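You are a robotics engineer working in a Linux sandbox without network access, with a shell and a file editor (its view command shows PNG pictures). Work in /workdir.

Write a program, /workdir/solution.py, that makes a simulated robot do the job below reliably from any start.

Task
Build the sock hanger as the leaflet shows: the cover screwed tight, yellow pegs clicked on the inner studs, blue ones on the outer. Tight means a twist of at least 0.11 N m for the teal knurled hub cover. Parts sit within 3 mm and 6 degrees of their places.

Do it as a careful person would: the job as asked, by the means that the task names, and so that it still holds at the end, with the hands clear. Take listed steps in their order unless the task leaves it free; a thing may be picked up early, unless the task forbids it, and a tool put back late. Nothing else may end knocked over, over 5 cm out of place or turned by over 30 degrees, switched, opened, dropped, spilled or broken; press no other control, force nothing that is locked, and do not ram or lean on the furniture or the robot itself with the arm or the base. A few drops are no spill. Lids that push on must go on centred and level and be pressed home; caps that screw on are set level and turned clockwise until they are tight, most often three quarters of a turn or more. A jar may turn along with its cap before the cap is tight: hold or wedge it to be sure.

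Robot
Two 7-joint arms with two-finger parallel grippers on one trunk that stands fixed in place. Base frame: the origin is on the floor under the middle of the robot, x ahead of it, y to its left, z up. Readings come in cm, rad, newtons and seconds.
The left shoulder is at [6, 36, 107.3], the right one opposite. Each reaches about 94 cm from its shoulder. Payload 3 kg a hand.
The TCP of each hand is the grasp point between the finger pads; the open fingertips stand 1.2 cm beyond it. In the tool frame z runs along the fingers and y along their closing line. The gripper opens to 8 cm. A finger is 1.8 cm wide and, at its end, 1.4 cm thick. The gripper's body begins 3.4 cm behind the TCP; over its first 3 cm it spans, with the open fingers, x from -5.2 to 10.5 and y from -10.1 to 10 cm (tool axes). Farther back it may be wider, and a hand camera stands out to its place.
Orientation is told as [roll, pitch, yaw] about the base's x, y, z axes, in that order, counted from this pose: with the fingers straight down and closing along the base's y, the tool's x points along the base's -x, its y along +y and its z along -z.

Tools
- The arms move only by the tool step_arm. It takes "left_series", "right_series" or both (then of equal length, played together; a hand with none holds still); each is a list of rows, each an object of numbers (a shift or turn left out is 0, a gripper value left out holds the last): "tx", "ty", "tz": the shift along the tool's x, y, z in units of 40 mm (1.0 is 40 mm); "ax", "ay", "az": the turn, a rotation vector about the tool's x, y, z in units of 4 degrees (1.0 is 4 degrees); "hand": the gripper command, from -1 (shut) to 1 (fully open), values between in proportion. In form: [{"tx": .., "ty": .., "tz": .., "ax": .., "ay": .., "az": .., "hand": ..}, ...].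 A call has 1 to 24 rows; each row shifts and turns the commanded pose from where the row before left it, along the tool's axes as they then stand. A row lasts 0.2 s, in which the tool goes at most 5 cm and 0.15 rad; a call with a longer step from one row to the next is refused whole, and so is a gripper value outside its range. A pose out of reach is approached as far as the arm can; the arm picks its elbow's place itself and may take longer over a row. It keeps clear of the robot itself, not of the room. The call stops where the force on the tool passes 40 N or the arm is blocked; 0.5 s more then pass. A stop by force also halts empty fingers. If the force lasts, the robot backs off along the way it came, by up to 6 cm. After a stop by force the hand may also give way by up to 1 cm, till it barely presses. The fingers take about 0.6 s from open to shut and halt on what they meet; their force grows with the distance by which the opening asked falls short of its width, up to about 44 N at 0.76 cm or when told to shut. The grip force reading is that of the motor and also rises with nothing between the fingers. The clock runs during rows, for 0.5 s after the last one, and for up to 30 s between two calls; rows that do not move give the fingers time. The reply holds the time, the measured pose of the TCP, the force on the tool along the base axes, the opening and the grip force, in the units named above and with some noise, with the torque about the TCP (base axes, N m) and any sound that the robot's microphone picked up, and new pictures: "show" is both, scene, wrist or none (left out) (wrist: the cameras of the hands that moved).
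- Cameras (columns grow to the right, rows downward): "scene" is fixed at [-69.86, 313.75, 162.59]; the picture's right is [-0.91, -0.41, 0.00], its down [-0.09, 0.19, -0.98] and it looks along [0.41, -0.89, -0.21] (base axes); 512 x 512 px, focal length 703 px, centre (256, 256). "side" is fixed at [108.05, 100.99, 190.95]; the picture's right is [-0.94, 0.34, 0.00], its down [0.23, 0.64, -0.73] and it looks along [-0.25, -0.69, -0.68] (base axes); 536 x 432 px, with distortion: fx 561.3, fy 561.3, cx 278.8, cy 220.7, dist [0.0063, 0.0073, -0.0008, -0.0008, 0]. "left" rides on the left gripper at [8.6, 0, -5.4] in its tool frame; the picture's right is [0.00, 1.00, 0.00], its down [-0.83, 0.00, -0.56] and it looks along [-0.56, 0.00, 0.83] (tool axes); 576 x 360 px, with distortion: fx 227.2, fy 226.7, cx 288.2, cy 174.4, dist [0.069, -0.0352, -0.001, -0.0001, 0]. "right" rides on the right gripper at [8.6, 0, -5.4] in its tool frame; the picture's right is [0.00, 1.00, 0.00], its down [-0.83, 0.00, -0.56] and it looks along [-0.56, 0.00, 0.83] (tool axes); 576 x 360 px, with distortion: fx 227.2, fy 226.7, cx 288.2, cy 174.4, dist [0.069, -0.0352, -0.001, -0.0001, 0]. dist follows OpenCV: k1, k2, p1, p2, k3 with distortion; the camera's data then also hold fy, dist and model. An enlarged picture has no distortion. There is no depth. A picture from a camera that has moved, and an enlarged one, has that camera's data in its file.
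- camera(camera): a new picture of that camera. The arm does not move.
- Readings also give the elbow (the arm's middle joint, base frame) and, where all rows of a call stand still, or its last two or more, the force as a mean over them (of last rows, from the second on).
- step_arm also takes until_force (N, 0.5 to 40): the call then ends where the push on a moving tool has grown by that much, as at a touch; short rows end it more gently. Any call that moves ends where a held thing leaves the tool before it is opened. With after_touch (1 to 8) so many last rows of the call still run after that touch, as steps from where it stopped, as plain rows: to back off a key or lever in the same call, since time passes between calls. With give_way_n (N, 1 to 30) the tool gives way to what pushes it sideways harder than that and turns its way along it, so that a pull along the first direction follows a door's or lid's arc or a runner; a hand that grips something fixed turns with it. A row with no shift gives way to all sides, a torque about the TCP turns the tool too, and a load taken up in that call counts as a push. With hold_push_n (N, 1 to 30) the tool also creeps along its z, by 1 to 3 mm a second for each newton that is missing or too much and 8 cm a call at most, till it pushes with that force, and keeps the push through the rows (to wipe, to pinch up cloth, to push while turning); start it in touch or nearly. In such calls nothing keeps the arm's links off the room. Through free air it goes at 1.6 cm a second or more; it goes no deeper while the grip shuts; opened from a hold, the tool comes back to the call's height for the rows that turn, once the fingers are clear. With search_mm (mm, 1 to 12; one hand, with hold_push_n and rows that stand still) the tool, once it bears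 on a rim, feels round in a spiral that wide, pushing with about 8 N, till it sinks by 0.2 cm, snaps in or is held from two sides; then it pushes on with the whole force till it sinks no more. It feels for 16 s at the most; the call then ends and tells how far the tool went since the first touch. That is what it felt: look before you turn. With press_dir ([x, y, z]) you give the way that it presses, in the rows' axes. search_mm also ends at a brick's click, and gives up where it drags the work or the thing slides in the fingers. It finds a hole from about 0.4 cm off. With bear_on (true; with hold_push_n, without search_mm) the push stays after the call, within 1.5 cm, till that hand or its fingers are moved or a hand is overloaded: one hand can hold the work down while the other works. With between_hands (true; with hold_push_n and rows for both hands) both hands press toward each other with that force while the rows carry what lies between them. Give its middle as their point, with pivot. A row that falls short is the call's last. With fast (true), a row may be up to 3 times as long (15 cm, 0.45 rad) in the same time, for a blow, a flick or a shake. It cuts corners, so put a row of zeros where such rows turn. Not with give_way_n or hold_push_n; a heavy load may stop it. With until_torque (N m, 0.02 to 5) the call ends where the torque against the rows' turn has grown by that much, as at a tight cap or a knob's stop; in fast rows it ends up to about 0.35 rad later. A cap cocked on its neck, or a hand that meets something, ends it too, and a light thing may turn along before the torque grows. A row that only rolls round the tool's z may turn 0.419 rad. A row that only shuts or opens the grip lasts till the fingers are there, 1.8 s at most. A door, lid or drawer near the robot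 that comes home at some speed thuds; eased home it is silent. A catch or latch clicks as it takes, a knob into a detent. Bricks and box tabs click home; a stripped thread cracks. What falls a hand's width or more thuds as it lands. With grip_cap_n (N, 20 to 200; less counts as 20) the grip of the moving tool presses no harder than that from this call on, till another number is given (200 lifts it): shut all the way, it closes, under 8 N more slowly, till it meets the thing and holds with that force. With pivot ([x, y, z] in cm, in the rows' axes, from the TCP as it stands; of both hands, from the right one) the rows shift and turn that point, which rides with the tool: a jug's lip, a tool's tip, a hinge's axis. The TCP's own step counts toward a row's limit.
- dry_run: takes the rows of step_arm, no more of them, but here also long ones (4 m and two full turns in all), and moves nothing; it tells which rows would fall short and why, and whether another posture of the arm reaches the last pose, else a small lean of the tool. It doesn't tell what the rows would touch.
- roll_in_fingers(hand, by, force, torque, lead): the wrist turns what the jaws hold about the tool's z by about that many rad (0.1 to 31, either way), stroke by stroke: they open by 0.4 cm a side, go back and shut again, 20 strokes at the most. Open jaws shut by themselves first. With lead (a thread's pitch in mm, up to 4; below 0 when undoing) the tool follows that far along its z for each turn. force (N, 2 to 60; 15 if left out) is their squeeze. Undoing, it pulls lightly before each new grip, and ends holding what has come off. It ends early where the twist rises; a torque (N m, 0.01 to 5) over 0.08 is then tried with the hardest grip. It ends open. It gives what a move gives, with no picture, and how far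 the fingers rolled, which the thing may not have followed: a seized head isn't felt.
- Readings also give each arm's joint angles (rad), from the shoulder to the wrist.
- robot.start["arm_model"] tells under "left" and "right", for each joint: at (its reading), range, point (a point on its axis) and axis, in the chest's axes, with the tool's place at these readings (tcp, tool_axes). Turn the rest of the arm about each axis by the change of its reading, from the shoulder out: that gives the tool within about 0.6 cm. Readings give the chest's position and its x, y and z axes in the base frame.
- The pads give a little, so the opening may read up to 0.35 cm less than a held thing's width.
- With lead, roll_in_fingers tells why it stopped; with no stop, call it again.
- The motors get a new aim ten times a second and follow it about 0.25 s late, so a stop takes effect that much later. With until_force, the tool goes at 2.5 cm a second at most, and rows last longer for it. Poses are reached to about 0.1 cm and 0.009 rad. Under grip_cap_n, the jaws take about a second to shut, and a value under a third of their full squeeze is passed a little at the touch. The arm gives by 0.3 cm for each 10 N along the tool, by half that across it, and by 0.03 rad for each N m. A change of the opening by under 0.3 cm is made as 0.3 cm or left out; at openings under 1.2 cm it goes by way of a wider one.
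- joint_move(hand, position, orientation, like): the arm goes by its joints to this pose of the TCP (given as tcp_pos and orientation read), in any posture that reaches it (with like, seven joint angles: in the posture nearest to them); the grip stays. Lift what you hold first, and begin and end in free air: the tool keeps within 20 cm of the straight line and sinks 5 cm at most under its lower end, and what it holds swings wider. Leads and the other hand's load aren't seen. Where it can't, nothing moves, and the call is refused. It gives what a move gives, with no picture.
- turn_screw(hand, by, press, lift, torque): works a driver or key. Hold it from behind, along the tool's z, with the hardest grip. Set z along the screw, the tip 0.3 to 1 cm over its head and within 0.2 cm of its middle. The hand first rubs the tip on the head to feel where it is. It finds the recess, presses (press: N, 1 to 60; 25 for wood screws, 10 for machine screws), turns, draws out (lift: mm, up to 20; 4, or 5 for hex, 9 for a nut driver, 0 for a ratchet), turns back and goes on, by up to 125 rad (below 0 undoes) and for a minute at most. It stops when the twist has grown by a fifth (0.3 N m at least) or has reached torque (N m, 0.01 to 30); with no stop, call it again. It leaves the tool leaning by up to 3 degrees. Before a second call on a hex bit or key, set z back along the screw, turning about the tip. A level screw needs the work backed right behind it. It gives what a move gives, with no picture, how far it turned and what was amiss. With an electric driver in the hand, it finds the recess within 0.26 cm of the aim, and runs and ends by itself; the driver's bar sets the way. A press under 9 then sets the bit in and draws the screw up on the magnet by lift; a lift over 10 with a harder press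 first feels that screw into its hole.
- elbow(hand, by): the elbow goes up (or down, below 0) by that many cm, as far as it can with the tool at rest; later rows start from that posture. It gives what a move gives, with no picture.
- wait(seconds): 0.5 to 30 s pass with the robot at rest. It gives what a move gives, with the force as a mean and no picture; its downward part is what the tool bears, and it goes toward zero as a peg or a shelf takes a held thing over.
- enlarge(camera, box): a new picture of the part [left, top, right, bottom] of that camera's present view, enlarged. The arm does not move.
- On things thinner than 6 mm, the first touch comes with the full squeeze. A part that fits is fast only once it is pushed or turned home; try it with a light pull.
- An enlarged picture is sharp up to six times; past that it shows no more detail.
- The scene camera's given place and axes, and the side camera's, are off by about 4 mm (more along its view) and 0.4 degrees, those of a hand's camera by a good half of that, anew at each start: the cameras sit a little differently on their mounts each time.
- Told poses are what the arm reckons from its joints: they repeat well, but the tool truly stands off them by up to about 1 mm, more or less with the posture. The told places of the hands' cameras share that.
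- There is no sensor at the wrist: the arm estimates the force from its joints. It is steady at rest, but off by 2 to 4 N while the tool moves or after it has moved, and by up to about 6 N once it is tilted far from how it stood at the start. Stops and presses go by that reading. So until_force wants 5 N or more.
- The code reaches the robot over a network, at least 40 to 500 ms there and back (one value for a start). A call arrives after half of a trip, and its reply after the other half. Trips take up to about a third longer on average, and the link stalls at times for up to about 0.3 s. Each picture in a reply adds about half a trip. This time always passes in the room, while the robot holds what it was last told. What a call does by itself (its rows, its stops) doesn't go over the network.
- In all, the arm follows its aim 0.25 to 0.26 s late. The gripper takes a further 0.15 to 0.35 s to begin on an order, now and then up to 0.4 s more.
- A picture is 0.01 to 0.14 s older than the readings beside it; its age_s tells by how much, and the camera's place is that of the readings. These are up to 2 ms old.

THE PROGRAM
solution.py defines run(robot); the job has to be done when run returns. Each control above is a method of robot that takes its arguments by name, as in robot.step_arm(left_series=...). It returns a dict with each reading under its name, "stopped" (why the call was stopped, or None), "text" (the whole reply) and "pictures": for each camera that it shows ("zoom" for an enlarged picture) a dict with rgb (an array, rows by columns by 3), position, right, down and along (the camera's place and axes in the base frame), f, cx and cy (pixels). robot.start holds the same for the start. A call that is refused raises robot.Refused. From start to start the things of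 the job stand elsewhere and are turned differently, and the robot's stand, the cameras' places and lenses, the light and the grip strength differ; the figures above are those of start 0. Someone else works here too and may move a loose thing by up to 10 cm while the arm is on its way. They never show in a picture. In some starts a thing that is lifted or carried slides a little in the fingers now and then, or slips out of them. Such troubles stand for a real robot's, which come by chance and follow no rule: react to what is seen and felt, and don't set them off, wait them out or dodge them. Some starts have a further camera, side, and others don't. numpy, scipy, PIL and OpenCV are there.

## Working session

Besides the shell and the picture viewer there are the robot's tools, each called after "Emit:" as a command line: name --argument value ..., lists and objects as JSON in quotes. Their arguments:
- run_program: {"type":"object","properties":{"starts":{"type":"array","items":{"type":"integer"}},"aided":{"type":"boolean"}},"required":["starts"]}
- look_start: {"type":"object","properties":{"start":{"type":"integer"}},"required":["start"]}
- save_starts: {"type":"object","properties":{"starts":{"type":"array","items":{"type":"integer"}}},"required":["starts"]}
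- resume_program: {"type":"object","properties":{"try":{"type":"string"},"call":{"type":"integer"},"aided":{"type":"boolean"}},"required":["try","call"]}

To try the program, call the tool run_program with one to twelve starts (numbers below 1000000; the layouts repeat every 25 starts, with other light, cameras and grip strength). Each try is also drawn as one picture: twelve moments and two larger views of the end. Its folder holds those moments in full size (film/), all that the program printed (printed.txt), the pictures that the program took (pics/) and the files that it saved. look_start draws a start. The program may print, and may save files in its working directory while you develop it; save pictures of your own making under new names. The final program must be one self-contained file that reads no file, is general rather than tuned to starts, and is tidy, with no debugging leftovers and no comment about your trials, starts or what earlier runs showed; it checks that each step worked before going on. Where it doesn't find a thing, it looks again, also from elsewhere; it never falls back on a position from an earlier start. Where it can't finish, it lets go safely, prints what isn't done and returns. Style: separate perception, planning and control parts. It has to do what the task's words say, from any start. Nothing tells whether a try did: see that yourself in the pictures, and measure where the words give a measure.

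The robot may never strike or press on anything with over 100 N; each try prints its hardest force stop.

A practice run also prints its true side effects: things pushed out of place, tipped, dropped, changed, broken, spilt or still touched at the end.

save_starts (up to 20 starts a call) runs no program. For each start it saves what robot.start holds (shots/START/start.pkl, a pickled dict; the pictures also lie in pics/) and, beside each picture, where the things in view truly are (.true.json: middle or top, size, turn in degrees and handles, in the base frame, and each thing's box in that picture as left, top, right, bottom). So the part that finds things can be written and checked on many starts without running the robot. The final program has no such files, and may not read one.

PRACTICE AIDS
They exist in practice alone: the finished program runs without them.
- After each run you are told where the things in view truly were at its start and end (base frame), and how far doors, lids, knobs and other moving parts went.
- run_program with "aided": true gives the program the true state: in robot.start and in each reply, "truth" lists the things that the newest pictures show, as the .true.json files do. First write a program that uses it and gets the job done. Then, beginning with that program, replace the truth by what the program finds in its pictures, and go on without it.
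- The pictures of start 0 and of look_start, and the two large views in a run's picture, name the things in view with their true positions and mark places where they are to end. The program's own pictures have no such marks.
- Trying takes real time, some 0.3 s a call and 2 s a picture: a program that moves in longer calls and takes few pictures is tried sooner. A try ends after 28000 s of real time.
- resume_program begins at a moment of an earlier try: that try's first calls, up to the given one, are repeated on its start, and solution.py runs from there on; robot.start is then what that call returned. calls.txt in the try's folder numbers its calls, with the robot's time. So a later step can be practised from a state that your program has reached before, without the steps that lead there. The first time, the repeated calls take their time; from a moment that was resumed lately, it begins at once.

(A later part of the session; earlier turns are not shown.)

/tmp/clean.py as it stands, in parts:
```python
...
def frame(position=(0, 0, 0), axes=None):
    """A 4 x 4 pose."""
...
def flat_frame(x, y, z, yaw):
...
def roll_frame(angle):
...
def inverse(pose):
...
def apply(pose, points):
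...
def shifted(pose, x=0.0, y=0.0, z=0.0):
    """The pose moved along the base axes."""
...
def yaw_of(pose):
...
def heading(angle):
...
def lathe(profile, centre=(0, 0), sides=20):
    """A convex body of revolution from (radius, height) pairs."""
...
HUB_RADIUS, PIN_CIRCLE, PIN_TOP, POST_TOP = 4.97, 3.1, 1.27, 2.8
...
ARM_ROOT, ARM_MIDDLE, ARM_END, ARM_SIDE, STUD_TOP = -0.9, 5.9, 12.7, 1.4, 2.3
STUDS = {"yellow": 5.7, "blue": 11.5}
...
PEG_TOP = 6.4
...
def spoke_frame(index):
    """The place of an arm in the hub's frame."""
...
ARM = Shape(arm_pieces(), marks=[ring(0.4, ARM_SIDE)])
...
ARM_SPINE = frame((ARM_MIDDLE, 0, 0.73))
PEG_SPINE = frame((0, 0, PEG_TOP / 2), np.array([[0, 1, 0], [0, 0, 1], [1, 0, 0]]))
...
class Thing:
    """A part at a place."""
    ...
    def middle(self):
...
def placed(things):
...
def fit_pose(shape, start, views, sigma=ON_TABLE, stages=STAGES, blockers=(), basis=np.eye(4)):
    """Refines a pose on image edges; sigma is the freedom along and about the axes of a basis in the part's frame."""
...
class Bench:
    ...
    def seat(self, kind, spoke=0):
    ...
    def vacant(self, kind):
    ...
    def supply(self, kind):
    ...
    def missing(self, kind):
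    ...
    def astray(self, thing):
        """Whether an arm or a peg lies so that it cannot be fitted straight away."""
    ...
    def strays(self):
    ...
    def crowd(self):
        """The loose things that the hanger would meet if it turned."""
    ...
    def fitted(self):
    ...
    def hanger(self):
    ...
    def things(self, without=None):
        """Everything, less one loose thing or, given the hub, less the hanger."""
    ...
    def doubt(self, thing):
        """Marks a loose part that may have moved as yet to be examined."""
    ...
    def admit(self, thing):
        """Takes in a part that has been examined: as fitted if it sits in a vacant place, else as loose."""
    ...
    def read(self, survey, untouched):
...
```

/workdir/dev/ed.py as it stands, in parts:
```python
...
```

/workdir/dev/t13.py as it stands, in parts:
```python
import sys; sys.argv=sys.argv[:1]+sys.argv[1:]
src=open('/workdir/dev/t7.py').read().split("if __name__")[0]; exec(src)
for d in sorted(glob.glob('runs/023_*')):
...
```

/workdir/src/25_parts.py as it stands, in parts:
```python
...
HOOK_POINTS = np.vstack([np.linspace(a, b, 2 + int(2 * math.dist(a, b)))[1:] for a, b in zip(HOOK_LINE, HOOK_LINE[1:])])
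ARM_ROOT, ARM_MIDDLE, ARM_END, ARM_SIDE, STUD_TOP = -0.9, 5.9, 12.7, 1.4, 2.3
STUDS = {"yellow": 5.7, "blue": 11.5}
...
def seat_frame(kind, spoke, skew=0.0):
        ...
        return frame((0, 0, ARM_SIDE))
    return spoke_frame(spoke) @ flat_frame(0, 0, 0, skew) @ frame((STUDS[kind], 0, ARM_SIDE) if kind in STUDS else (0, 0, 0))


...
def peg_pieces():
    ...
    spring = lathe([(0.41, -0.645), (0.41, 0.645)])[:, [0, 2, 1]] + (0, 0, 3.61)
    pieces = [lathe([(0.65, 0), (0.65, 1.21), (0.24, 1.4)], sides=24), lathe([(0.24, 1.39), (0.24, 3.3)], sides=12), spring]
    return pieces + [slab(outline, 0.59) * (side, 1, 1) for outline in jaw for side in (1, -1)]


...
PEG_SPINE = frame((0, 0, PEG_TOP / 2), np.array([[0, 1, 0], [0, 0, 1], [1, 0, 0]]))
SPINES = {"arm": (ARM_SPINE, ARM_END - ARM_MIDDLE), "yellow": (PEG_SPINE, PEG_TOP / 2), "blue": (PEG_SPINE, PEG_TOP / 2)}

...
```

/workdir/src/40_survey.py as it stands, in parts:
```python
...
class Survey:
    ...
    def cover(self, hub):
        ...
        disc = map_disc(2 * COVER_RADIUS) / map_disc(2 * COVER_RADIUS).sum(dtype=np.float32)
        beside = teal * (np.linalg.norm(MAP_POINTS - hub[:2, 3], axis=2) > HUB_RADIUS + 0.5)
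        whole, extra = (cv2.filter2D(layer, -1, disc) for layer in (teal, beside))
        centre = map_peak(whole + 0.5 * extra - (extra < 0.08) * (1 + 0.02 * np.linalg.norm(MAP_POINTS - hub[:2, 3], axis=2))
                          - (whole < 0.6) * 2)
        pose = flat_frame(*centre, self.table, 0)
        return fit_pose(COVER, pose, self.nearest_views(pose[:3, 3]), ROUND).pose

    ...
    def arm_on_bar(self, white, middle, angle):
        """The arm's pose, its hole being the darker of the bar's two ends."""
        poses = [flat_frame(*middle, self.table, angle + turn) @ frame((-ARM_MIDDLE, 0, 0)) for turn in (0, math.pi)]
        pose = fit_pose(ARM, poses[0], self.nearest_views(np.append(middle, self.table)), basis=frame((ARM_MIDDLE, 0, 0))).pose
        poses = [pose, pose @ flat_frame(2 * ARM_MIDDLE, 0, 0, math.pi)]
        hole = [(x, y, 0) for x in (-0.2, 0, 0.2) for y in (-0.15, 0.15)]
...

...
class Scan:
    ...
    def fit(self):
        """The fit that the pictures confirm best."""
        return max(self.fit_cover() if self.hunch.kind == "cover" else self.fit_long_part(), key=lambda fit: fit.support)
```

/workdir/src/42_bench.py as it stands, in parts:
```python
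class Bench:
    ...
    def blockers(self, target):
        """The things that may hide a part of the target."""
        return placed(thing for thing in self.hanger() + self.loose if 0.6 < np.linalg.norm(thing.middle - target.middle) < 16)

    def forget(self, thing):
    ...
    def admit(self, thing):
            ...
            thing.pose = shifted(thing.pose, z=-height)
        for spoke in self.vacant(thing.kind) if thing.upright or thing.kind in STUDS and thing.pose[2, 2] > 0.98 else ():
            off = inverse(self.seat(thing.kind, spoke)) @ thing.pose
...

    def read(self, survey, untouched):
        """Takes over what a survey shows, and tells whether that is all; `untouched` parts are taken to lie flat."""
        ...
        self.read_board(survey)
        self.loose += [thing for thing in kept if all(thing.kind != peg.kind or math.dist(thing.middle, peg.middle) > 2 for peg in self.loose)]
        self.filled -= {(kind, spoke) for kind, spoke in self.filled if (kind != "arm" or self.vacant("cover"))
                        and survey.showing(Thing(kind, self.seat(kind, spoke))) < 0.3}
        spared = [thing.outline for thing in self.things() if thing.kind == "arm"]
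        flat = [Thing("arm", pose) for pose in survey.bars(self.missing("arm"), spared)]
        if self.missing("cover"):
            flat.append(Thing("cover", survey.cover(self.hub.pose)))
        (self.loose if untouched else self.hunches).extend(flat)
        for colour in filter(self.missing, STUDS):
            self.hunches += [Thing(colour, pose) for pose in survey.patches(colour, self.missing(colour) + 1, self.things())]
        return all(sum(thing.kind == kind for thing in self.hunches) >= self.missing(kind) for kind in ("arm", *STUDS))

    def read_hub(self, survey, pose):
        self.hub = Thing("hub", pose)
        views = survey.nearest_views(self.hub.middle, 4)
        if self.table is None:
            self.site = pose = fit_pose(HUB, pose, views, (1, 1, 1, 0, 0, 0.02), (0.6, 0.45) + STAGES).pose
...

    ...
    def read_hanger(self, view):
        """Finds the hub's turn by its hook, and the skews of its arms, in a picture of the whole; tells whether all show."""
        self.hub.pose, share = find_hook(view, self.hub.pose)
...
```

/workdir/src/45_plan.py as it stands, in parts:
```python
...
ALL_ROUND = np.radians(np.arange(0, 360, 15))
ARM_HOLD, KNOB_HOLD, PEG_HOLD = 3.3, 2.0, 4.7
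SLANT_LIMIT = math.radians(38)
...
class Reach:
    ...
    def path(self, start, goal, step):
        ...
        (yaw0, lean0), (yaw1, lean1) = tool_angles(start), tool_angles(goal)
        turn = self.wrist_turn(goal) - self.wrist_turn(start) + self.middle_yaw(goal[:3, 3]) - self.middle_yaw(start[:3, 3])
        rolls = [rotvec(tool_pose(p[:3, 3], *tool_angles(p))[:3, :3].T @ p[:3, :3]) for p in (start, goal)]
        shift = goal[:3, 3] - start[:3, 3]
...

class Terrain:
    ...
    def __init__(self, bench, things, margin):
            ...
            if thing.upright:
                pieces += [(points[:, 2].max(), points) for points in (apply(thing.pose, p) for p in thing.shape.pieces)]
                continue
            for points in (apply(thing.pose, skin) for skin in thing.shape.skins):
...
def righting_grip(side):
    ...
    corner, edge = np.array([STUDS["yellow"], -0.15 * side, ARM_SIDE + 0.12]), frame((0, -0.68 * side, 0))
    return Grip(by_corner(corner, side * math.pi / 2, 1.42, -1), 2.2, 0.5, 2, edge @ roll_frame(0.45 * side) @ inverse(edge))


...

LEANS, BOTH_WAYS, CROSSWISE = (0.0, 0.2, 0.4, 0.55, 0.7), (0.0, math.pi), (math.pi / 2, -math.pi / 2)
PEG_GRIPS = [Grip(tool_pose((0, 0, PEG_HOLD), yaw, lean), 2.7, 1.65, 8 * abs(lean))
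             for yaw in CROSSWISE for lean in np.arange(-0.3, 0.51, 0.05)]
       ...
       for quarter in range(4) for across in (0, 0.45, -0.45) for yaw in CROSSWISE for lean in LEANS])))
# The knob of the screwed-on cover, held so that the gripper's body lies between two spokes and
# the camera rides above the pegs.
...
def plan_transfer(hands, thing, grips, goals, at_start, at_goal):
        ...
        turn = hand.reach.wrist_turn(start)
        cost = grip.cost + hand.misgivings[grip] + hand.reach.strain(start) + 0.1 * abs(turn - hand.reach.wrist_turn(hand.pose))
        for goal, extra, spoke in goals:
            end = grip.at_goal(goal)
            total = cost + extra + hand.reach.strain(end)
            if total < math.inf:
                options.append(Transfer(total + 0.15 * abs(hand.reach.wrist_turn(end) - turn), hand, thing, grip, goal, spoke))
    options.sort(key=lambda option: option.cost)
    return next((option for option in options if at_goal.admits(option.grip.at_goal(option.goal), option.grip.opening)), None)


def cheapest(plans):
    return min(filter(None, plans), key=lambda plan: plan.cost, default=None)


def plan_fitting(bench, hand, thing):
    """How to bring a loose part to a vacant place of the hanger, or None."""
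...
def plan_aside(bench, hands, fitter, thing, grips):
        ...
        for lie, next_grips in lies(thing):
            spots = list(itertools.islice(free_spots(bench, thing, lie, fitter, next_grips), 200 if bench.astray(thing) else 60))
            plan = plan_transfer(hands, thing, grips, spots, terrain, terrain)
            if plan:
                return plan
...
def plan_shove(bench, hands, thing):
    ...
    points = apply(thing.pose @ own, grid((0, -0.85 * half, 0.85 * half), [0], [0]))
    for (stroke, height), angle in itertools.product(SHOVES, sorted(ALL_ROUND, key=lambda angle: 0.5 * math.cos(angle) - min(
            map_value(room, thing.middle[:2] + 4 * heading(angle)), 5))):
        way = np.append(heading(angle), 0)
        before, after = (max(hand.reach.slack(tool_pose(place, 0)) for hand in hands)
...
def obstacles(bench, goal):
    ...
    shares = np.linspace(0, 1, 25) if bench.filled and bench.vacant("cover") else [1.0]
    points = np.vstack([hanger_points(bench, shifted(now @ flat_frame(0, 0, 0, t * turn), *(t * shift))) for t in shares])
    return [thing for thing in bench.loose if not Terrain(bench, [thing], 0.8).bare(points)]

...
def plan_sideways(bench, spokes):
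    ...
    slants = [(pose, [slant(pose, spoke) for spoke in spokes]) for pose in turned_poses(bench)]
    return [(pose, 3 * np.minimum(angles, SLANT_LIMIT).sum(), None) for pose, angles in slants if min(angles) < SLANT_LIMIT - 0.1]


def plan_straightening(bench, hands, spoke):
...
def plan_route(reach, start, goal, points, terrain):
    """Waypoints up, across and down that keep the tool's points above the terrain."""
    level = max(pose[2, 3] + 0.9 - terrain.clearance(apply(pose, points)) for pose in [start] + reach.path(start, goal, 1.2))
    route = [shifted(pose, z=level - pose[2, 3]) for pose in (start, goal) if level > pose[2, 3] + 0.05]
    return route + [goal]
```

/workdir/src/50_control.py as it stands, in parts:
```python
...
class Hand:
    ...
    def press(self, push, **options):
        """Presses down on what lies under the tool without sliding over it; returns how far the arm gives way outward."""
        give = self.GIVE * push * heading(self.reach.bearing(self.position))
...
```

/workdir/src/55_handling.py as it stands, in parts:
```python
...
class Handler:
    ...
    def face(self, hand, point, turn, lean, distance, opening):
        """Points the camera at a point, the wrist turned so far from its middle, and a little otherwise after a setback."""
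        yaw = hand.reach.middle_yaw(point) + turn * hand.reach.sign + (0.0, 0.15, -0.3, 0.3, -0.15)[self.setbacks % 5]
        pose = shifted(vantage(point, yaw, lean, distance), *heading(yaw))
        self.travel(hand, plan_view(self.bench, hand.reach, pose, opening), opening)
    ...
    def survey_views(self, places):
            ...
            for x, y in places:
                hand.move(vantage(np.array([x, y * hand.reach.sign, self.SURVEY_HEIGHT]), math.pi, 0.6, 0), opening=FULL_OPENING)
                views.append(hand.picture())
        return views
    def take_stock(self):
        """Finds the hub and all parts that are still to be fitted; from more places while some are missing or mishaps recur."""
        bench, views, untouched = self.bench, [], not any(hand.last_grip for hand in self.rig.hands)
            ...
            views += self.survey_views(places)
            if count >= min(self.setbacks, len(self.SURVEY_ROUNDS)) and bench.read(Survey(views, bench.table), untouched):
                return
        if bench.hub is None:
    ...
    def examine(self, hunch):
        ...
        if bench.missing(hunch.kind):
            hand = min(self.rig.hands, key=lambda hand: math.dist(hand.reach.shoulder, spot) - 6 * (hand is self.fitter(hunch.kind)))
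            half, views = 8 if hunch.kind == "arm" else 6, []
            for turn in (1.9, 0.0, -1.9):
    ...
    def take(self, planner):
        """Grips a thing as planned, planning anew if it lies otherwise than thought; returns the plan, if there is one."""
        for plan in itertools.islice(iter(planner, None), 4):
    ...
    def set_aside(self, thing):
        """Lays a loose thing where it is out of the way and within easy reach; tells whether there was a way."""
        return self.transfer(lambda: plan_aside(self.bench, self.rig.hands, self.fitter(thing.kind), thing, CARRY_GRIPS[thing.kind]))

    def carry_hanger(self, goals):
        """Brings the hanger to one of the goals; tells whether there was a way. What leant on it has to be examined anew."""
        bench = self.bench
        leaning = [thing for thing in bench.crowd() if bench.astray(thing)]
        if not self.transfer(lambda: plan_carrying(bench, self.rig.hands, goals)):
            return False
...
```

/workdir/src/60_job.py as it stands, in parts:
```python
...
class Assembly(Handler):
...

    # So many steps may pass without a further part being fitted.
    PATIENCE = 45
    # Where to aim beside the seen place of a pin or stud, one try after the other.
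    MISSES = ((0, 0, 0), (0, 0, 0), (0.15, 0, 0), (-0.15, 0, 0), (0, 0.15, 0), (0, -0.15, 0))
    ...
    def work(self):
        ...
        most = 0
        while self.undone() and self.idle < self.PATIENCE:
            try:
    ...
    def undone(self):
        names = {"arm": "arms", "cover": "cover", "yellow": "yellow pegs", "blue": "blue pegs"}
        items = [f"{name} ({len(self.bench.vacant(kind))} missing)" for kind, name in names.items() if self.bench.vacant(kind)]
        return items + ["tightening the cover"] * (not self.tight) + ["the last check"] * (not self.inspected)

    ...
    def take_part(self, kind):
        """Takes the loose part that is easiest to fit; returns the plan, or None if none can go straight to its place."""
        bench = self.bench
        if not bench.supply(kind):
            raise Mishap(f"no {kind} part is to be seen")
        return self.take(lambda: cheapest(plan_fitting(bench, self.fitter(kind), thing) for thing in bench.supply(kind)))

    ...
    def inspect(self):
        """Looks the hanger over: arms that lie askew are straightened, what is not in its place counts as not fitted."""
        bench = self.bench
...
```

```bash
cd /workdir; cp -r src bak/h; cat > /tmp/tidy1.py <<'EOF'
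import sys; sys.path.insert(0,'/workdir/dev')
from ed import *
S='/workdir/src/40_survey.py'
# parts
sub(G,'ARM_ROOT, ARM_MIDDLE, ARM_END, ARM_SIDE, STUD_TOP = -0.9, 5.9, 12.7, 1.4, 2.3','ARM_ROOT, ARM_MIDDLE, ARM_END, ARM_SIDE = -0.9, 5.9, 12.7, 1.4')
sub(G,'''    return spoke_frame(spoke) @ flat_frame(0, 0, 0, skew) @ frame((STUDS[kind], 0, ARM_SIDE) if kind in STUDS else (0, 0, 0))
''','''    arm = spoke_frame(spoke) @ flat_frame(0, 0, 0, skew)
    return arm @ frame((STUDS[kind], 0, ARM_SIDE)) if kind in STUDS else arm
''')
sub(G,'''    pieces = [lathe([(0.65, 0), (0.65, 1.21), (0.24, 1.4)], sides=24), lathe([(0.24, 1.39), (0.24, 3.3)], sides=12), spring]
    return pieces + [slab''','''    socket = lathe([(0.65, 0), (0.65, 1.21), (0.24, 1.4)], sides=24)
    stem = lathe([(0.24, 1.39), (0.24, 3.3)], sides=12)
    return [socket, stem, spring] + [slab''')
sub(G,'''SPINES = {"arm": (ARM_SPINE, ARM_END - ARM_MIDDLE), "yellow": (PEG_SPINE, PEG_TOP / 2), "blue": (PEG_SPINE, PEG_TOP / 2)}''',
'''SPINES = {"arm": (ARM_SPINE, ARM_END - ARM_MIDDLE), **dict.fromkeys(STUDS, (PEG_SPINE, PEG_TOP / 2))}''')
# survey
sub(S,'''        beside = teal * (np.linalg.norm(MAP_POINTS - hub[:2, 3], axis=2) > HUB_RADIUS + 0.5)
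        whole, extra = (cv2.filter2D(layer, -1, disc) for layer in (teal, beside))
        centre = map_peak(whole + 0.5 * extra - (extra < 0.08) * (1 + 0.02 * np.linalg.norm(MAP_POINTS - hub[:2, 3], axis=2))
                          - (whole < 0.6) * 2)
''','''        away = np.linalg.norm(MAP_POINTS - hub[:2, 3], axis=2)
        whole, beside = (cv2.filter2D(layer, -1, disc) for layer in (teal, teal * (away > HUB_RADIUS + 0.5)))
        centre = map_peak(whole + 0.5 * beside - (beside < 0.08) * (1 + 0.02 * away) - (whole < 0.6) * 2)
''')
sub(S,'''        poses = [flat_frame(*middle, self.table, angle + turn) @ frame((-ARM_MIDDLE, 0, 0)) for turn in (0, math.pi)]
        pose = fit_pose(ARM, poses[0], self.nearest_views(np.append(middle, self.table)), basis=frame((ARM_MIDDLE, 0, 0))).pose
''','''        bar, own = flat_frame(*middle, self.table, angle), frame((ARM_MIDDLE, 0, 0))
        pose = fit_pose(ARM, bar @ inverse(own), self.nearest_views(bar[:3, 3]), basis=own).pose
''')
sub(S,'''        return max(self.fit_cover() if self.hunch.kind == "cover" else self.fit_long_part(), key=lambda fit: fit.support)''',
'''        fits = self.fit_cover() if self.hunch.kind == "cover" else self.fit_long_part()
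        return max(fits, key=lambda fit: fit.support)


''')
# bench
sub(B,'''        return placed(thing for thing in self.hanger() + self.loose if 0.6 < np.linalg.norm(thing.middle - target.middle) < 16)
''','''        things = self.hanger() + self.loose
        return placed(thing for thing in things if 0.6 < math.dist(thing.middle, target.middle) < 16)
''')
between(B,'        for spoke in self.vacant(thing.kind) if thing.upright','    def read(self, survey','''        for spoke in self.vacant(thing.kind):
            if self.sits(thing, spoke):
                self.filled.add((thing.kind, spoke))
                return
        self.loose.append(thing)

    def sits(self, thing, spoke):
        """Whether a part is in its place on this spoke; the cover may stand higher on its thread, a peg may lean."""
        off = inverse(self.seat(thing.kind, spoke)) @ thing.pose
        level = thing.upright or thing.kind in STUDS and thing.pose[2, 2] > 0.98
        aligned = thing.kind != "arm" or abs(yaw_of(off)) < 0.1
        home = abs(off[2, 3]) < (0.85 if thing.kind == "cover" else 0.3)
        return level and aligned and home and math.hypot(*off[:2, 3]) < 0.6

''')
between(B,'        self.loose += [thing for thing in kept if all(','    def read_hub','''        self.loose += [thing for thing in kept
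                       if all(math.dist(thing.middle, peg.middle) > 2 for peg in self.supply(thing.kind))]
        self.filled -= {(kind, spoke) for kind, spoke in self.filled if (kind != "arm" or self.vacant("cover"))
                        and survey.showing(Thing(kind, self.seat(kind, spoke))) < 0.3}
        spared = [thing.outline for thing in self.things() if thing.kind == "arm"]
        flat = [Thing("arm", pose) for pose in survey.bars(self.missing("arm"), spared)]
        if self.missing("cover"):
            flat.append(Thing("cover", survey.cover(self.hub.pose)))
        (self.loose if untouched else self.hunches).extend(flat)
        for colour in filter(self.missing, STUDS):
            patches = survey.patches(colour, self.missing(colour) + 1, self.things())
            self.hunches += [Thing(colour, pose) for pose in patches]
        glimpsed = collections.Counter(thing.kind for thing in self.hunches)
        return all(glimpsed[kind] >= self.missing(kind) for kind in ("arm", *STUDS))

''')
sub(B,'''"""Finds the hub's turn by its hook, and the skews of its arms, in a picture of the whole; tells whether all show."""''',
'''"""Finds the hub's turn by its hook, and the skews of its arms; tells whether the picture shows them all."""''')
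# plan
sub(P,'''        turn = self.wrist_turn(goal) - self.wrist_turn(start) + self.middle_yaw(goal[:3, 3]) - self.middle_yaw(start[:3, 3])
''','''        swing = self.middle_yaw(goal[:3, 3]) - self.middle_yaw(start[:3, 3])
        turn = self.wrist_turn(goal) - self.wrist_turn(start) + swing
''')
sub(P,'''                pieces += [(points[:, 2].max(), points) for points in (apply(thing.pose, p) for p in thing.shape.pieces)]
''','''                solids = [apply(thing.pose, piece) for piece in thing.shape.pieces]
                pieces += [(points[:, 2].max(), points) for points in solids]
''')
sub(P,'''    return Grip(by_corner(corner, side * math.pi / 2, 1.42, -1), 2.2, 0.5, 2, edge @ roll_frame(0.45 * side) @ inverse(edge))
''','''    release = edge @ roll_frame(0.45 * side) @ inverse(edge)
    return Grip(by_corner(corner, side * math.pi / 2, 1.42, -1), 2.2, 0.5, 2, release)
''')
between(P,'LEANS, BOTH_WAYS, CROSSWISE =','# The knob of the screwed-on cover','''def post_grip(yaw, lean):
    return Grip(tool_pose((0, 0, 1.75 + tip_height(lean)), yaw, lean), 2.6, 0.72, 8 * lean)


def other_arm_grips():
    """Grips on an arm that is only to be moved: anywhere by its sides, by a stud, or as it lies on its side."""
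    for along, yaw, lean in itertools.product((ARM_MIDDLE, 3.3, 8.6, 1.0, 11.0), BOTH_WAYS, LEANS):
        yield side_grip(along, yaw, lean, abs(along - ARM_MIDDLE) / 4 + 5 * lean)
    for yaw, lean in itertools.product(ALL_ROUND, np.arange(0.1, 0.75, 0.07)):
        yield stud_grip(yaw, lean)
    for quarter, along, yaw, lean in itertools.product((1, 3), (-2.3, 1.6, 3.6, -4.8), BOTH_WAYS, LEANS):
        yield lying_grip(ARM_SPINE, quarter, (along, 0), yaw, lean, 2.4, 1.25, abs(along) / 4)


def other_peg_grips():
    """Grips on a peg that is only to be moved: by its flat faces or, as it lies, by head, socket or both ends."""
    for yaw, lean in itertools.product(BOTH_WAYS, (0.2, 0.4)):
        yield Grip(tool_pose((0, 0, PEG_HOLD + 0.3), yaw, lean), 2.3, 1.14, 2 + 8 * lean)
    for quarter, head in enumerate((1.6, 1.2) * 2):
        for along, width, cost in ((1.2, head, 0), (2.3, head, 1), (-2.9, 1.25, 1)):
            for yaw, lean in itertools.product(BOTH_WAYS, LEANS):
                yield lying_grip(PEG_SPINE, quarter, (along, 0), yaw, lean, width + 1.2, width, cost)
    for quarter, across, yaw, lean in itertools.product(range(4), (0, 0.45, -0.45), CROSSWISE, LEANS):
        yield lying_grip(PEG_SPINE, quarter, (0, across), yaw, lean, 7.8, PEG_TOP - 0.05, 2 + abs(across))


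# The grips by which a part is fitted, set upright, or just carried.
PEG_GRIPS = [Grip(tool_pose((0, 0, PEG_HOLD), yaw, lean), 2.7, 1.65, 8 * abs(lean))
             for yaw in CROSSWISE for lean in np.arange(-0.3, 0.51, 0.05)]
PEG_GRIPS += [Grip(tool_pose((0, 0, PEG_HOLD), yaw), 2.3, 1.14, 2.0) for yaw in BOTH_WAYS]
RAISING_GRIPS = [raising_grip(yaw, lean) for yaw in BOTH_WAYS + CROSSWISE for lean in (1.2, 1.3)]
FIT_GRIPS = {"arm": [side_grip()], "cover": [knob_grip(yaw) for yaw in ALL_ROUND], **dict.fromkeys(STUDS, PEG_GRIPS)}
UPENDING_GRIPS = {"arm": [righting_grip(side) for side in (1, -1)], **dict.fromkeys(STUDS, RAISING_GRIPS)}
CARRY_GRIPS = {
    "hub": [post_grip(yaw, lean) for yaw in ALL_ROUND for lean in (0.0, 0.1, 0.2, 0.3, 0.4)],
    "cover": [knob_grip(yaw, lean) for yaw in ALL_ROUND for lean in (0.0, 0.15, 0.3, 0.45)],
    "arm": [*UPENDING_GRIPS["arm"], *other_arm_grips()],
    **dict.fromkeys(STUDS, [*PEG_GRIPS, *RAISING_GRIPS, *other_peg_grips()]),
}
''')
sub(P,'''ARM_HOLD, KNOB_HOLD, PEG_HOLD =''','''LEANS, BOTH_WAYS, CROSSWISE = (0.0, 0.2, 0.4, 0.55, 0.7), (0.0, math.pi), (math.pi / 2, -math.pi / 2)
ARM_HOLD, KNOB_HOLD, PEG_HOLD =''')
between(P,'        cost = grip.cost + hand.misgivings[grip]','def cheapest','''        cost = grip.cost + hand.misgivings[grip] + hand.reach.strain(start)
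        cost += 0.1 * abs(turn - hand.reach.wrist_turn(hand.pose))
        for goal, extra, spoke in goals:
            end = grip.at_goal(goal)
            total = cost + extra + hand.reach.strain(end)
            if total < math.inf:
                total += 0.15 * abs(hand.reach.wrist_turn(end) - turn)
                options.append(Transfer(total, hand, thing, grip, goal, spoke))
    for option in sorted(options, key=lambda option: option.cost):
        if at_goal.admits(option.grip.at_goal(option.goal), option.grip.opening):
            return option
    return None


''')
sub(P,'''            spots = list(itertools.islice(free_spots(bench, thing, lie, fitter, next_grips), 200 if bench.astray(thing) else 60))
            plan = plan_transfer(hands, thing, grips, spots, terrain, terrain)
''','''            spots = free_spots(bench, thing, lie, fitter, next_grips)
            nearest = list(itertools.islice(spots, 200 if bench.astray(thing) else 60))
            plan = plan_transfer(hands, thing, grips, nearest, terrain, terrain)
''')
sub(P,'''    for (stroke, height), angle in itertools.product(SHOVES, sorted(ALL_ROUND, key=lambda angle: 0.5 * math.cos(angle) - min(
            map_value(room, thing.middle[:2] + 4 * heading(angle)), 5))):
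''','''
    def drawback(angle):
        return 0.5 * math.cos(angle) - min(map_value(room, thing.middle[:2] + 4 * heading(angle)), 5)

    for (stroke, height), angle in itertools.product(SHOVES, sorted(ALL_ROUND, key=drawback)):
''')
sub(P,'''    points = np.vstack([hanger_points(bench, shifted(now @ flat_frame(0, 0, 0, t * turn), *(t * shift))) for t in shares])
''','''    poses = [shifted(now @ flat_frame(0, 0, 0, t * turn), *(t * shift)) for t in shares]
    points = np.vstack([hanger_points(bench, pose) for pose in poses])
''')
sub(P,'''    return [(pose, 3 * np.minimum(angles, SLANT_LIMIT).sum(), None) for pose, angles in slants if min(angles) < SLANT_LIMIT - 0.1]
''','''    return [(pose, 3 * np.minimum(angles, SLANT_LIMIT).sum(), None)
            for pose, angles in slants if min(angles) < SLANT_LIMIT - 0.1]
''')
sub(P,'''    level = max(pose[2, 3] + 0.9 - terrain.clearance(apply(pose, points)) for pose in [start] + reach.path(start, goal, 1.2))
''','''    straight = [start] + reach.path(start, goal, 1.2)
    level = max(pose[2, 3] + 0.9 - terrain.clearance(apply(pose, points)) for pose in straight)
''')
# control
sub(C,'''"""Presses down on what lies under the tool without sliding over it; returns how far the arm gives way outward."""''',
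'''"""Presses on what lies under the tool without sliding over it; returns how far the arm gives way outward."""''')
# handling
sub(H,'''"""Points the camera at a point, the wrist turned so far from its middle, and a little otherwise after a setback."""
        yaw = hand.reach.middle_yaw(point) + turn * hand.reach.sign + (0.0, 0.15, -0.3, 0.3, -0.15)[self.setbacks % 5]
''','''"""Aims the camera at a point, the wrist so far from its middle, and a little otherwise after each setback."""
        yaw = hand.reach.middle_yaw(point) + turn * hand.reach.sign + (0.0, 0.15, -0.3, 0.3, -0.15)[self.setbacks % 5]
''')
sub(H,'''                hand.move(vantage(np.array([x, y * hand.reach.sign, self.SURVEY_HEIGHT]), math.pi, 0.6, 0), opening=FULL_OPENING)
''','''                place = np.array([x, y * hand.reach.sign, self.SURVEY_HEIGHT])
                hand.move(vantage(place, math.pi, 0.6, 0), opening=FULL_OPENING)
''')
sub(H,'''"""Finds the hub and all parts that are still to be fitted; from more places while some are missing or mishaps recur."""''',
'''"""Finds the hub and the parts still to be fitted; from more places while some are missing or mishaps recur."""''')
sub(H,'''            if count >= min(self.setbacks, len(self.SURVEY_ROUNDS)) and bench.read(Survey(views, bench.table), untouched):
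''','''            enough = count >= min(self.setbacks, len(self.SURVEY_ROUNDS))
            if enough and bench.read(Survey(views, bench.table), untouched):
''')
sub(H,'''            hand = min(self.rig.hands, key=lambda hand: math.dist(hand.reach.shoulder, spot) - 6 * (hand is self.fitter(hunch.kind)))
''','''            fitter = self.fitter(hunch.kind)
            hand = min(self.rig.hands, key=lambda hand: math.dist(hand.reach.shoulder, spot) - 6 * (hand is fitter))
''')
sub(H,'''"""Grips a thing as planned, planning anew if it lies otherwise than thought; returns the plan, if there is one."""''',
'''"""Grips a thing as planned, planning anew if it lies otherwise than thought; returns the plan, or None."""''')
sub(H,'''        return self.transfer(lambda: plan_aside(self.bench, self.rig.hands, self.fitter(thing.kind), thing, CARRY_GRIPS[thing.kind]))
''','''        fitter, grips = self.fitter(thing.kind), CARRY_GRIPS[thing.kind]
        return self.transfer(lambda: plan_aside(self.bench, self.rig.hands, fitter, thing, grips))
''')
sub(H,'''"""Brings the hanger to one of the goals; tells whether there was a way. What leant on it has to be examined anew."""''',
'''"""Brings the hanger to one of the goals and tells whether there was a way; what leant on it is in doubt."""''')
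# job
sub(J,'''        items = [f"{name} ({len(self.bench.vacant(kind))} missing)" for kind, name in names.items() if self.bench.vacant(kind)]
''','''        counts = {name: len(self.bench.vacant(kind)) for kind, name in names.items()}
        items = [f"{name} ({count} not fitted)" for name, count in counts.items() if count]
''')
sub(J,'''        """Takes the loose part that is easiest to fit; returns the plan, or None if none can go straight to its place."""
        bench = self.bench
''','''        """Takes the loose part that is easiest to fit; returns the plan, or None if none can go straight home."""
        bench, hand = self.bench, self.fitter(kind)
''')
sub(J,'cheapest(plan_fitting(bench, self.fitter(kind), thing) for','cheapest(plan_fitting(bench, hand, thing) for')
sub(J,'''        bench = self.bench
        return site_cost(bench, self.rig.left.reach, self.rig.right.reach, bench.hub.pose, standing_room(bench)) < math.inf
''','''        bench, left, right = self.bench, self.rig.left.reach, self.rig.right.reach
        return site_cost(bench, left, right, bench.hub.pose, standing_room(bench)) < math.inf
''')
sub(J,'''"""Looks the hanger over: arms that lie askew are straightened, what is not in its place counts as not fitted."""''',
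'''"""Looks the hanger over: arms that lie askew are straightened, what is out of place counts as not fitted."""''')
sub(J,'''    # So many steps may pass without a further part being fitted.
    PATIENCE = 45
''','''    # So many steps, and so many mishaps among them, may pass without a further part being fitted.
    PATIENCE, MOST_SETBACKS = 45, 15
''')
sub(J,'while self.undone() and self.idle < self.PATIENCE:','while self.undone() and self.idle < self.PATIENCE and self.setbacks < self.MOST_SETBACKS:')
EOF
python /tmp/tidy1.py; awk 'length>120 {print FILENAME": "FNR": "length}' src/*.py; tail -c 200 src/55_handling.py | cat -A | tail -4; for f in src/*.py; do tail -n 3 $f | cat -A | cut -c1-40; echo --; done
```

```text
        finally:$
            hand.pressing = False$
            hand.ease_off(give)$
            hand.move(shifted(hand.pose, z=4), step=1)$
from scipy.spatial import ConvexHull$
from scipy.spatial.transform import Rota
$
--
    return cv2.pointPolygonTest(outline,
$
$
--
    return np.vstack(points)$
$
$
--
    return np.vstack([cloud(gripper_piec
$
$
--
    return steps[best + 1] + fine, found
$
$
--
    return state[:6], start @ flat_frame
$
$
--
$
$
$
--
        return min(supports) > 0.4$
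$
$
--
    return route + [goal]$
$
$
--
        return any(line.startswith("hear
$
$
--
            hand.pressing = False$
            hand.ease_off(give)$
            hand.move(shifted(hand.pose,
--
    finally:$
        job.finish()$
        print(f"Not done: {', '.join(job
--
```

```bash
cd /workdir; python - <<'EOF'
import glob
fs=sorted(glob.glob('src/*.py'))
for f in fs:
    s=open(f).read().strip('\n')
    tail = '\n' if f==fs[-1] else ('\n\n' if f==fs[0] else '\n\n\n')
    open(f,'w').write(s+tail)
EOF
cat src/*.py > /tmp/new_sol.py; cat bak/h/*.py > /tmp/old_sol.py; cat dev/t14.py; cat dev/t15.py; cat dev/off.py | head -60; ls runs | tail -30
```

```text
from off import *
ims=[]
for f in sys.argv[1:]:
    sv,b,u=survey_of(f); im=ortho(sv)
    cs,_=cv2.findContours(np.uint8(sv.backdrop>0),cv2.RETR_EXTERNAL,cv2.CHAIN_APPROX_NONE); cv2.drawContours(im,cs,-1,(0,0,255),1)
    im=np.ascontiguousarray(im[::-1][:130]); cv2.putText(im,f[-26:]+' %d'%len(sv.views),(5,120),0,0.5,(0,255,255),1); ims.append(im)
while len(ims)%3: ims.append(ims[0]*0)
cv2.imwrite('/tmp/m.png',np.vstack([np.hstack(ims[k:k+3]) for k in range(0,len(ims),3)]))
from off import *
b=bench_of(pickle.load(open(sys.argv[1],'rb')))
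print([desc(t) for t in b.loose])
for t in b.strays():
    print(desc(t))
    for name,things in (('none',[]),('board',[b.board]),('all',b.things(t))):
        T=S.Terrain(b,things,0.2); A=list(S.approaches(hands,t,S.CARRY_GRIPS[t.kind],T)); print(name,len(A))
    for h,g,tool in A: print('   ',h.side,np.array(S.tool_angles(tool)),g.pose[:3,3],g.width,round(h.reach.strain(tool),2))
    t0=time.time(); print('hind',[desc(x) for x in S.hindrances(b,hands,t)])
    p=S.plan_aside(b,hands,hands[t.kind!='arm'],t,S.CARRY_GRIPS[t.kind]); print(p and (p.hand.side,p.cost,desc(S.Thing(t.kind,p.goal))),time.time()-t0)
    for lie,ng in S.lies(t): print(len(list(S.itertools.islice(S.free_spots(b,t,lie,hands[t.kind!='arm'],ng),200))))
    t0=time.time(); r=S.plan_shove(b,hands,t) if t.kind!='cover' else None
    print('shove',r and (r[0].side,r[1][:3,3],r[2][:3,3],np.array(S.tool_angles(r[1]))),round(time.time()-t0,1))
"""offline helpers for survey/bench pickles"""
import sys,glob,pickle,time,types
src=''.join(open(f).read() for f in sorted(glob.glob('/workdir/src/*.py')))
S=types.ModuleType('S'); exec(compile(src,'/tmp/S.py','exec'),S.__dict__); open('/tmp/S.py','w').write(src)
import numpy as np, cv2, math, collections
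np.set_printoptions(precision=2,suppress=True,linewidth=200)
def unpack(v):
    p=np.array(v['pose']); rgb=cv2.imdecode(np.frombuffer(v['rgb'],np.uint8),1)
    d=dict(rgb=rgb,position=p[:3,3],right=p[:3,0],down=p[:3,1],along=p[:3,2],f=v['f'][0],fy=v['f'][1],cx=v['c'][0],cy=v['c'][1])
    if v['dist'] is not None: d['dist']=v['dist']
    view=S.View(d); view.tool=np.array(v['tool']); view.blockers=[(S.Shape(screens=S.gripper_pieces(8.0)),view.tool)]; return view
def bench_of(d):
    b=S.Bench(); A=np.array; T=lambda L:[S.Thing(k,A(p)) for k,p in L]
    b.table=d['table']; b.hub=d['hub'] and S.Thing('hub',A(d['hub'])); b.board=d['board'] and S.Thing('board',A(d['board']))
    b.site=None if d['site'] is None else A(d['site']); b.loose=T(d['loose']); b.hunches=T(d['hunches']); b.filled=set(map(tuple,d['filled'])); b.skews=list(d['skews']); b.doubts=[A(x) for x in d['doubts']]
    b.top=None if d['top'] is None else np.float32(d['top'])
    b.backdrop=None if d['backdrop'] is None else np.float32(cv2.imdecode(np.frombuffer(d['backdrop'],np.uint8),0))/8
    return b
def survey_of(f):
    d=pickle.load(open(f,'rb')); b=bench_of(d['bench']); return S.Survey([unpack(v) for v in d['views']],b.table),b,d['untouched']
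class FakeHand:
    def __init__(s,side):
        s.side=side; g=1 if side=='left' else -1; s.reach=S.Reach(np.array([6,36*g,107.3])); s.misgivings=collections.Counter()
        s.pose=S.tool_pose((58,64*g,102),s.reach.middle_yaw((58,64*g))-0.6*g)
hands=(FakeHand('left'),FakeHand('right'))
def desc(t): return f"{t.kind[0]}{np.array([*t.middle[:2],math.degrees(S.yaw_of(t.pose))]).round(1)}"+('' if t.upright else f"(z{t.middle[2]:.1f} up{t.pose[2,:3].round(2)})")
def ortho(sv,h=0.0):
    for v,l in zip(sv.views,sv.layers):
        for k in range(3): l['rgb%d'%k]=np.float32(v.rgb[...,k])
    return np.dstack([sv.merged('rgb%d'%k,h) for k in (2,1,0)]).astype(np.uint8)
024_start412
024_start413
024_start414
024_start415
025_start403
025_start405
025_start406
025_start413
025_start414
025_start416
025_start417
025_start418
026_start408
026_start413
026_start415
026_start418
026_start419
026_start420
026_start421
026_start422
027_start423
027_start424
027_start425
027_start426
027_start427
027_start429
027_start432
027_start433
027_start434
027_start435
```

```bash
cd /workdir; cat > dev/t19.py <<'EOF'
"""equivalence of two source trees on recorded surveys and benches"""
import off, types, sys, glob, pickle, numpy as np, collections, math
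def load(d):
    m=types.ModuleType('M'); exec(compile(''.join(open(f).read()+'\n' for f in sorted(glob.glob(d+'/*.py'))),d,'exec'),m.__dict__); return m
A,B=load(sys.argv[1]),load(sys.argv[2])
for name in ('FIT_GRIPS','UPENDING_GRIPS','CARRY_GRIPS'):
    a,b=getattr(A,name),getattr(B,name); assert set(a)==set(b)
    for k in a:
        assert len(a[k])==len(b[k]),(name,k)
        for g,h in zip(a[k],b[k]): assert np.allclose(g.pose,h.pose) and np.allclose(g.release,h.release) and (g.opening,g.width,g.cost)==(h.opening,h.width,h.cost)
print('grips same')
def out(M,f):
    off.S=M; hands=(off.FakeHand('left'),off.FakeHand('right')); r=[]
    if 'survey' in f:
        sv,b,u=off.survey_of(f); r.append(b.read(sv,u)); r+= [off.desc(t) for t in b.things()]; r.append(sorted(b.filled))
        if u:
            p=M.plan_site(b,hands[0].reach,hands[1].reach); r.append(p.round(3).tolist()); r.append([off.desc(t) for t in M.obstacles(b,p)])
        for t in b.fitted():
            c=off.bench_of(pickle.load(open(f,'rb'))['bench']); c.hub=b.hub; c.filled=set(); c.admit(t); r.append(sorted(c.filled))
    else:
        b=off.bench_of(pickle.load(open(f,'rb')))
        for t in (b.strays()+b.crowd())[:2]:
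            p=M.plan_aside(b,hands,hands[t.kind!='arm'],t,M.CARRY_GRIPS[t.kind]); r.append(p and (p.hand.side,round(p.cost,5),p.goal.round(3).tolist()))
            if t.kind!='cover':
                p=M.plan_shove(b,hands,t); r.append(p and (p[0].side,p[1].round(3).tolist(),p[2].round(3).tolist()))
    return r
for f in sys.argv[3:]:
    a,b=out(A,f),out(B,f); print(f,a==b,len(a),flush=True)
    if a!=b: print(a,b,sep='\n')
EOF
cd dev; time python t19.py ../bak/h ../src $(ls ../runs/027_*/survey*.pkl | awk 'NR%4==1' | head -9) $(ls ../runs/02[5-7]_*/bench*.pkl | awk 'NR%5==1' | head -6)
```

```text
grips same
../runs/027_start423/survey0010.pkl True 25
../runs/027_start424/survey0010.pkl True 25
../runs/027_start425/survey0039.pkl True 25
../runs/027_start426/survey0081.pkl True 24
../runs/027_start427/survey0039.pkl True 25
../runs/027_start429/survey0333.pkl True 37
../runs/027_start432/survey0496.pkl True 42
../runs/027_start433/survey0550.pkl True 42
../runs/027_start434/survey0537.pkl True 42
../runs/025_start403/bench0081.pkl True 2
../runs/025_start405/bench0141.pkl True 0
../runs/025_start414/bench0139.pkl True 0
../runs/026_start408/bench0135.pkl True 0
../runs/026_start408/bench0180.pkl True 0
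../runs/026_start408/bench0225.pkl True 0
real	0m55.577s
user	0m52.088s
sys	0m3.995s
```

```bash
cd /workdir; cat src/*.py > solution.py; python -c "import solution; print('ok')"; wc solution.py; grep -nE "open\(|import |truth|log\(" solution.py | head -30; cp -r src bak/i
```

```text
ok
  2458  13802 118495 solution.py
6:import collections
7:import contextlib
8:import copy
9:import functools
10:import itertools
11:import math
13:import cv2
14:import numpy as np
15:from scipy.spatial import ConvexHull
16:from scipy.spatial.transform import Rotation
654:    layers["white"] = np.log(np.clip((rgb / grey).min(2), 0.6, 4.0))
1754:    def open(self, opening):
2020:        hand.open(0)
2027:        hand.open(opening)
2102:        hand.open(0)
2447:                hand.open(0)
2448:                hand.open(grip.opening)
```

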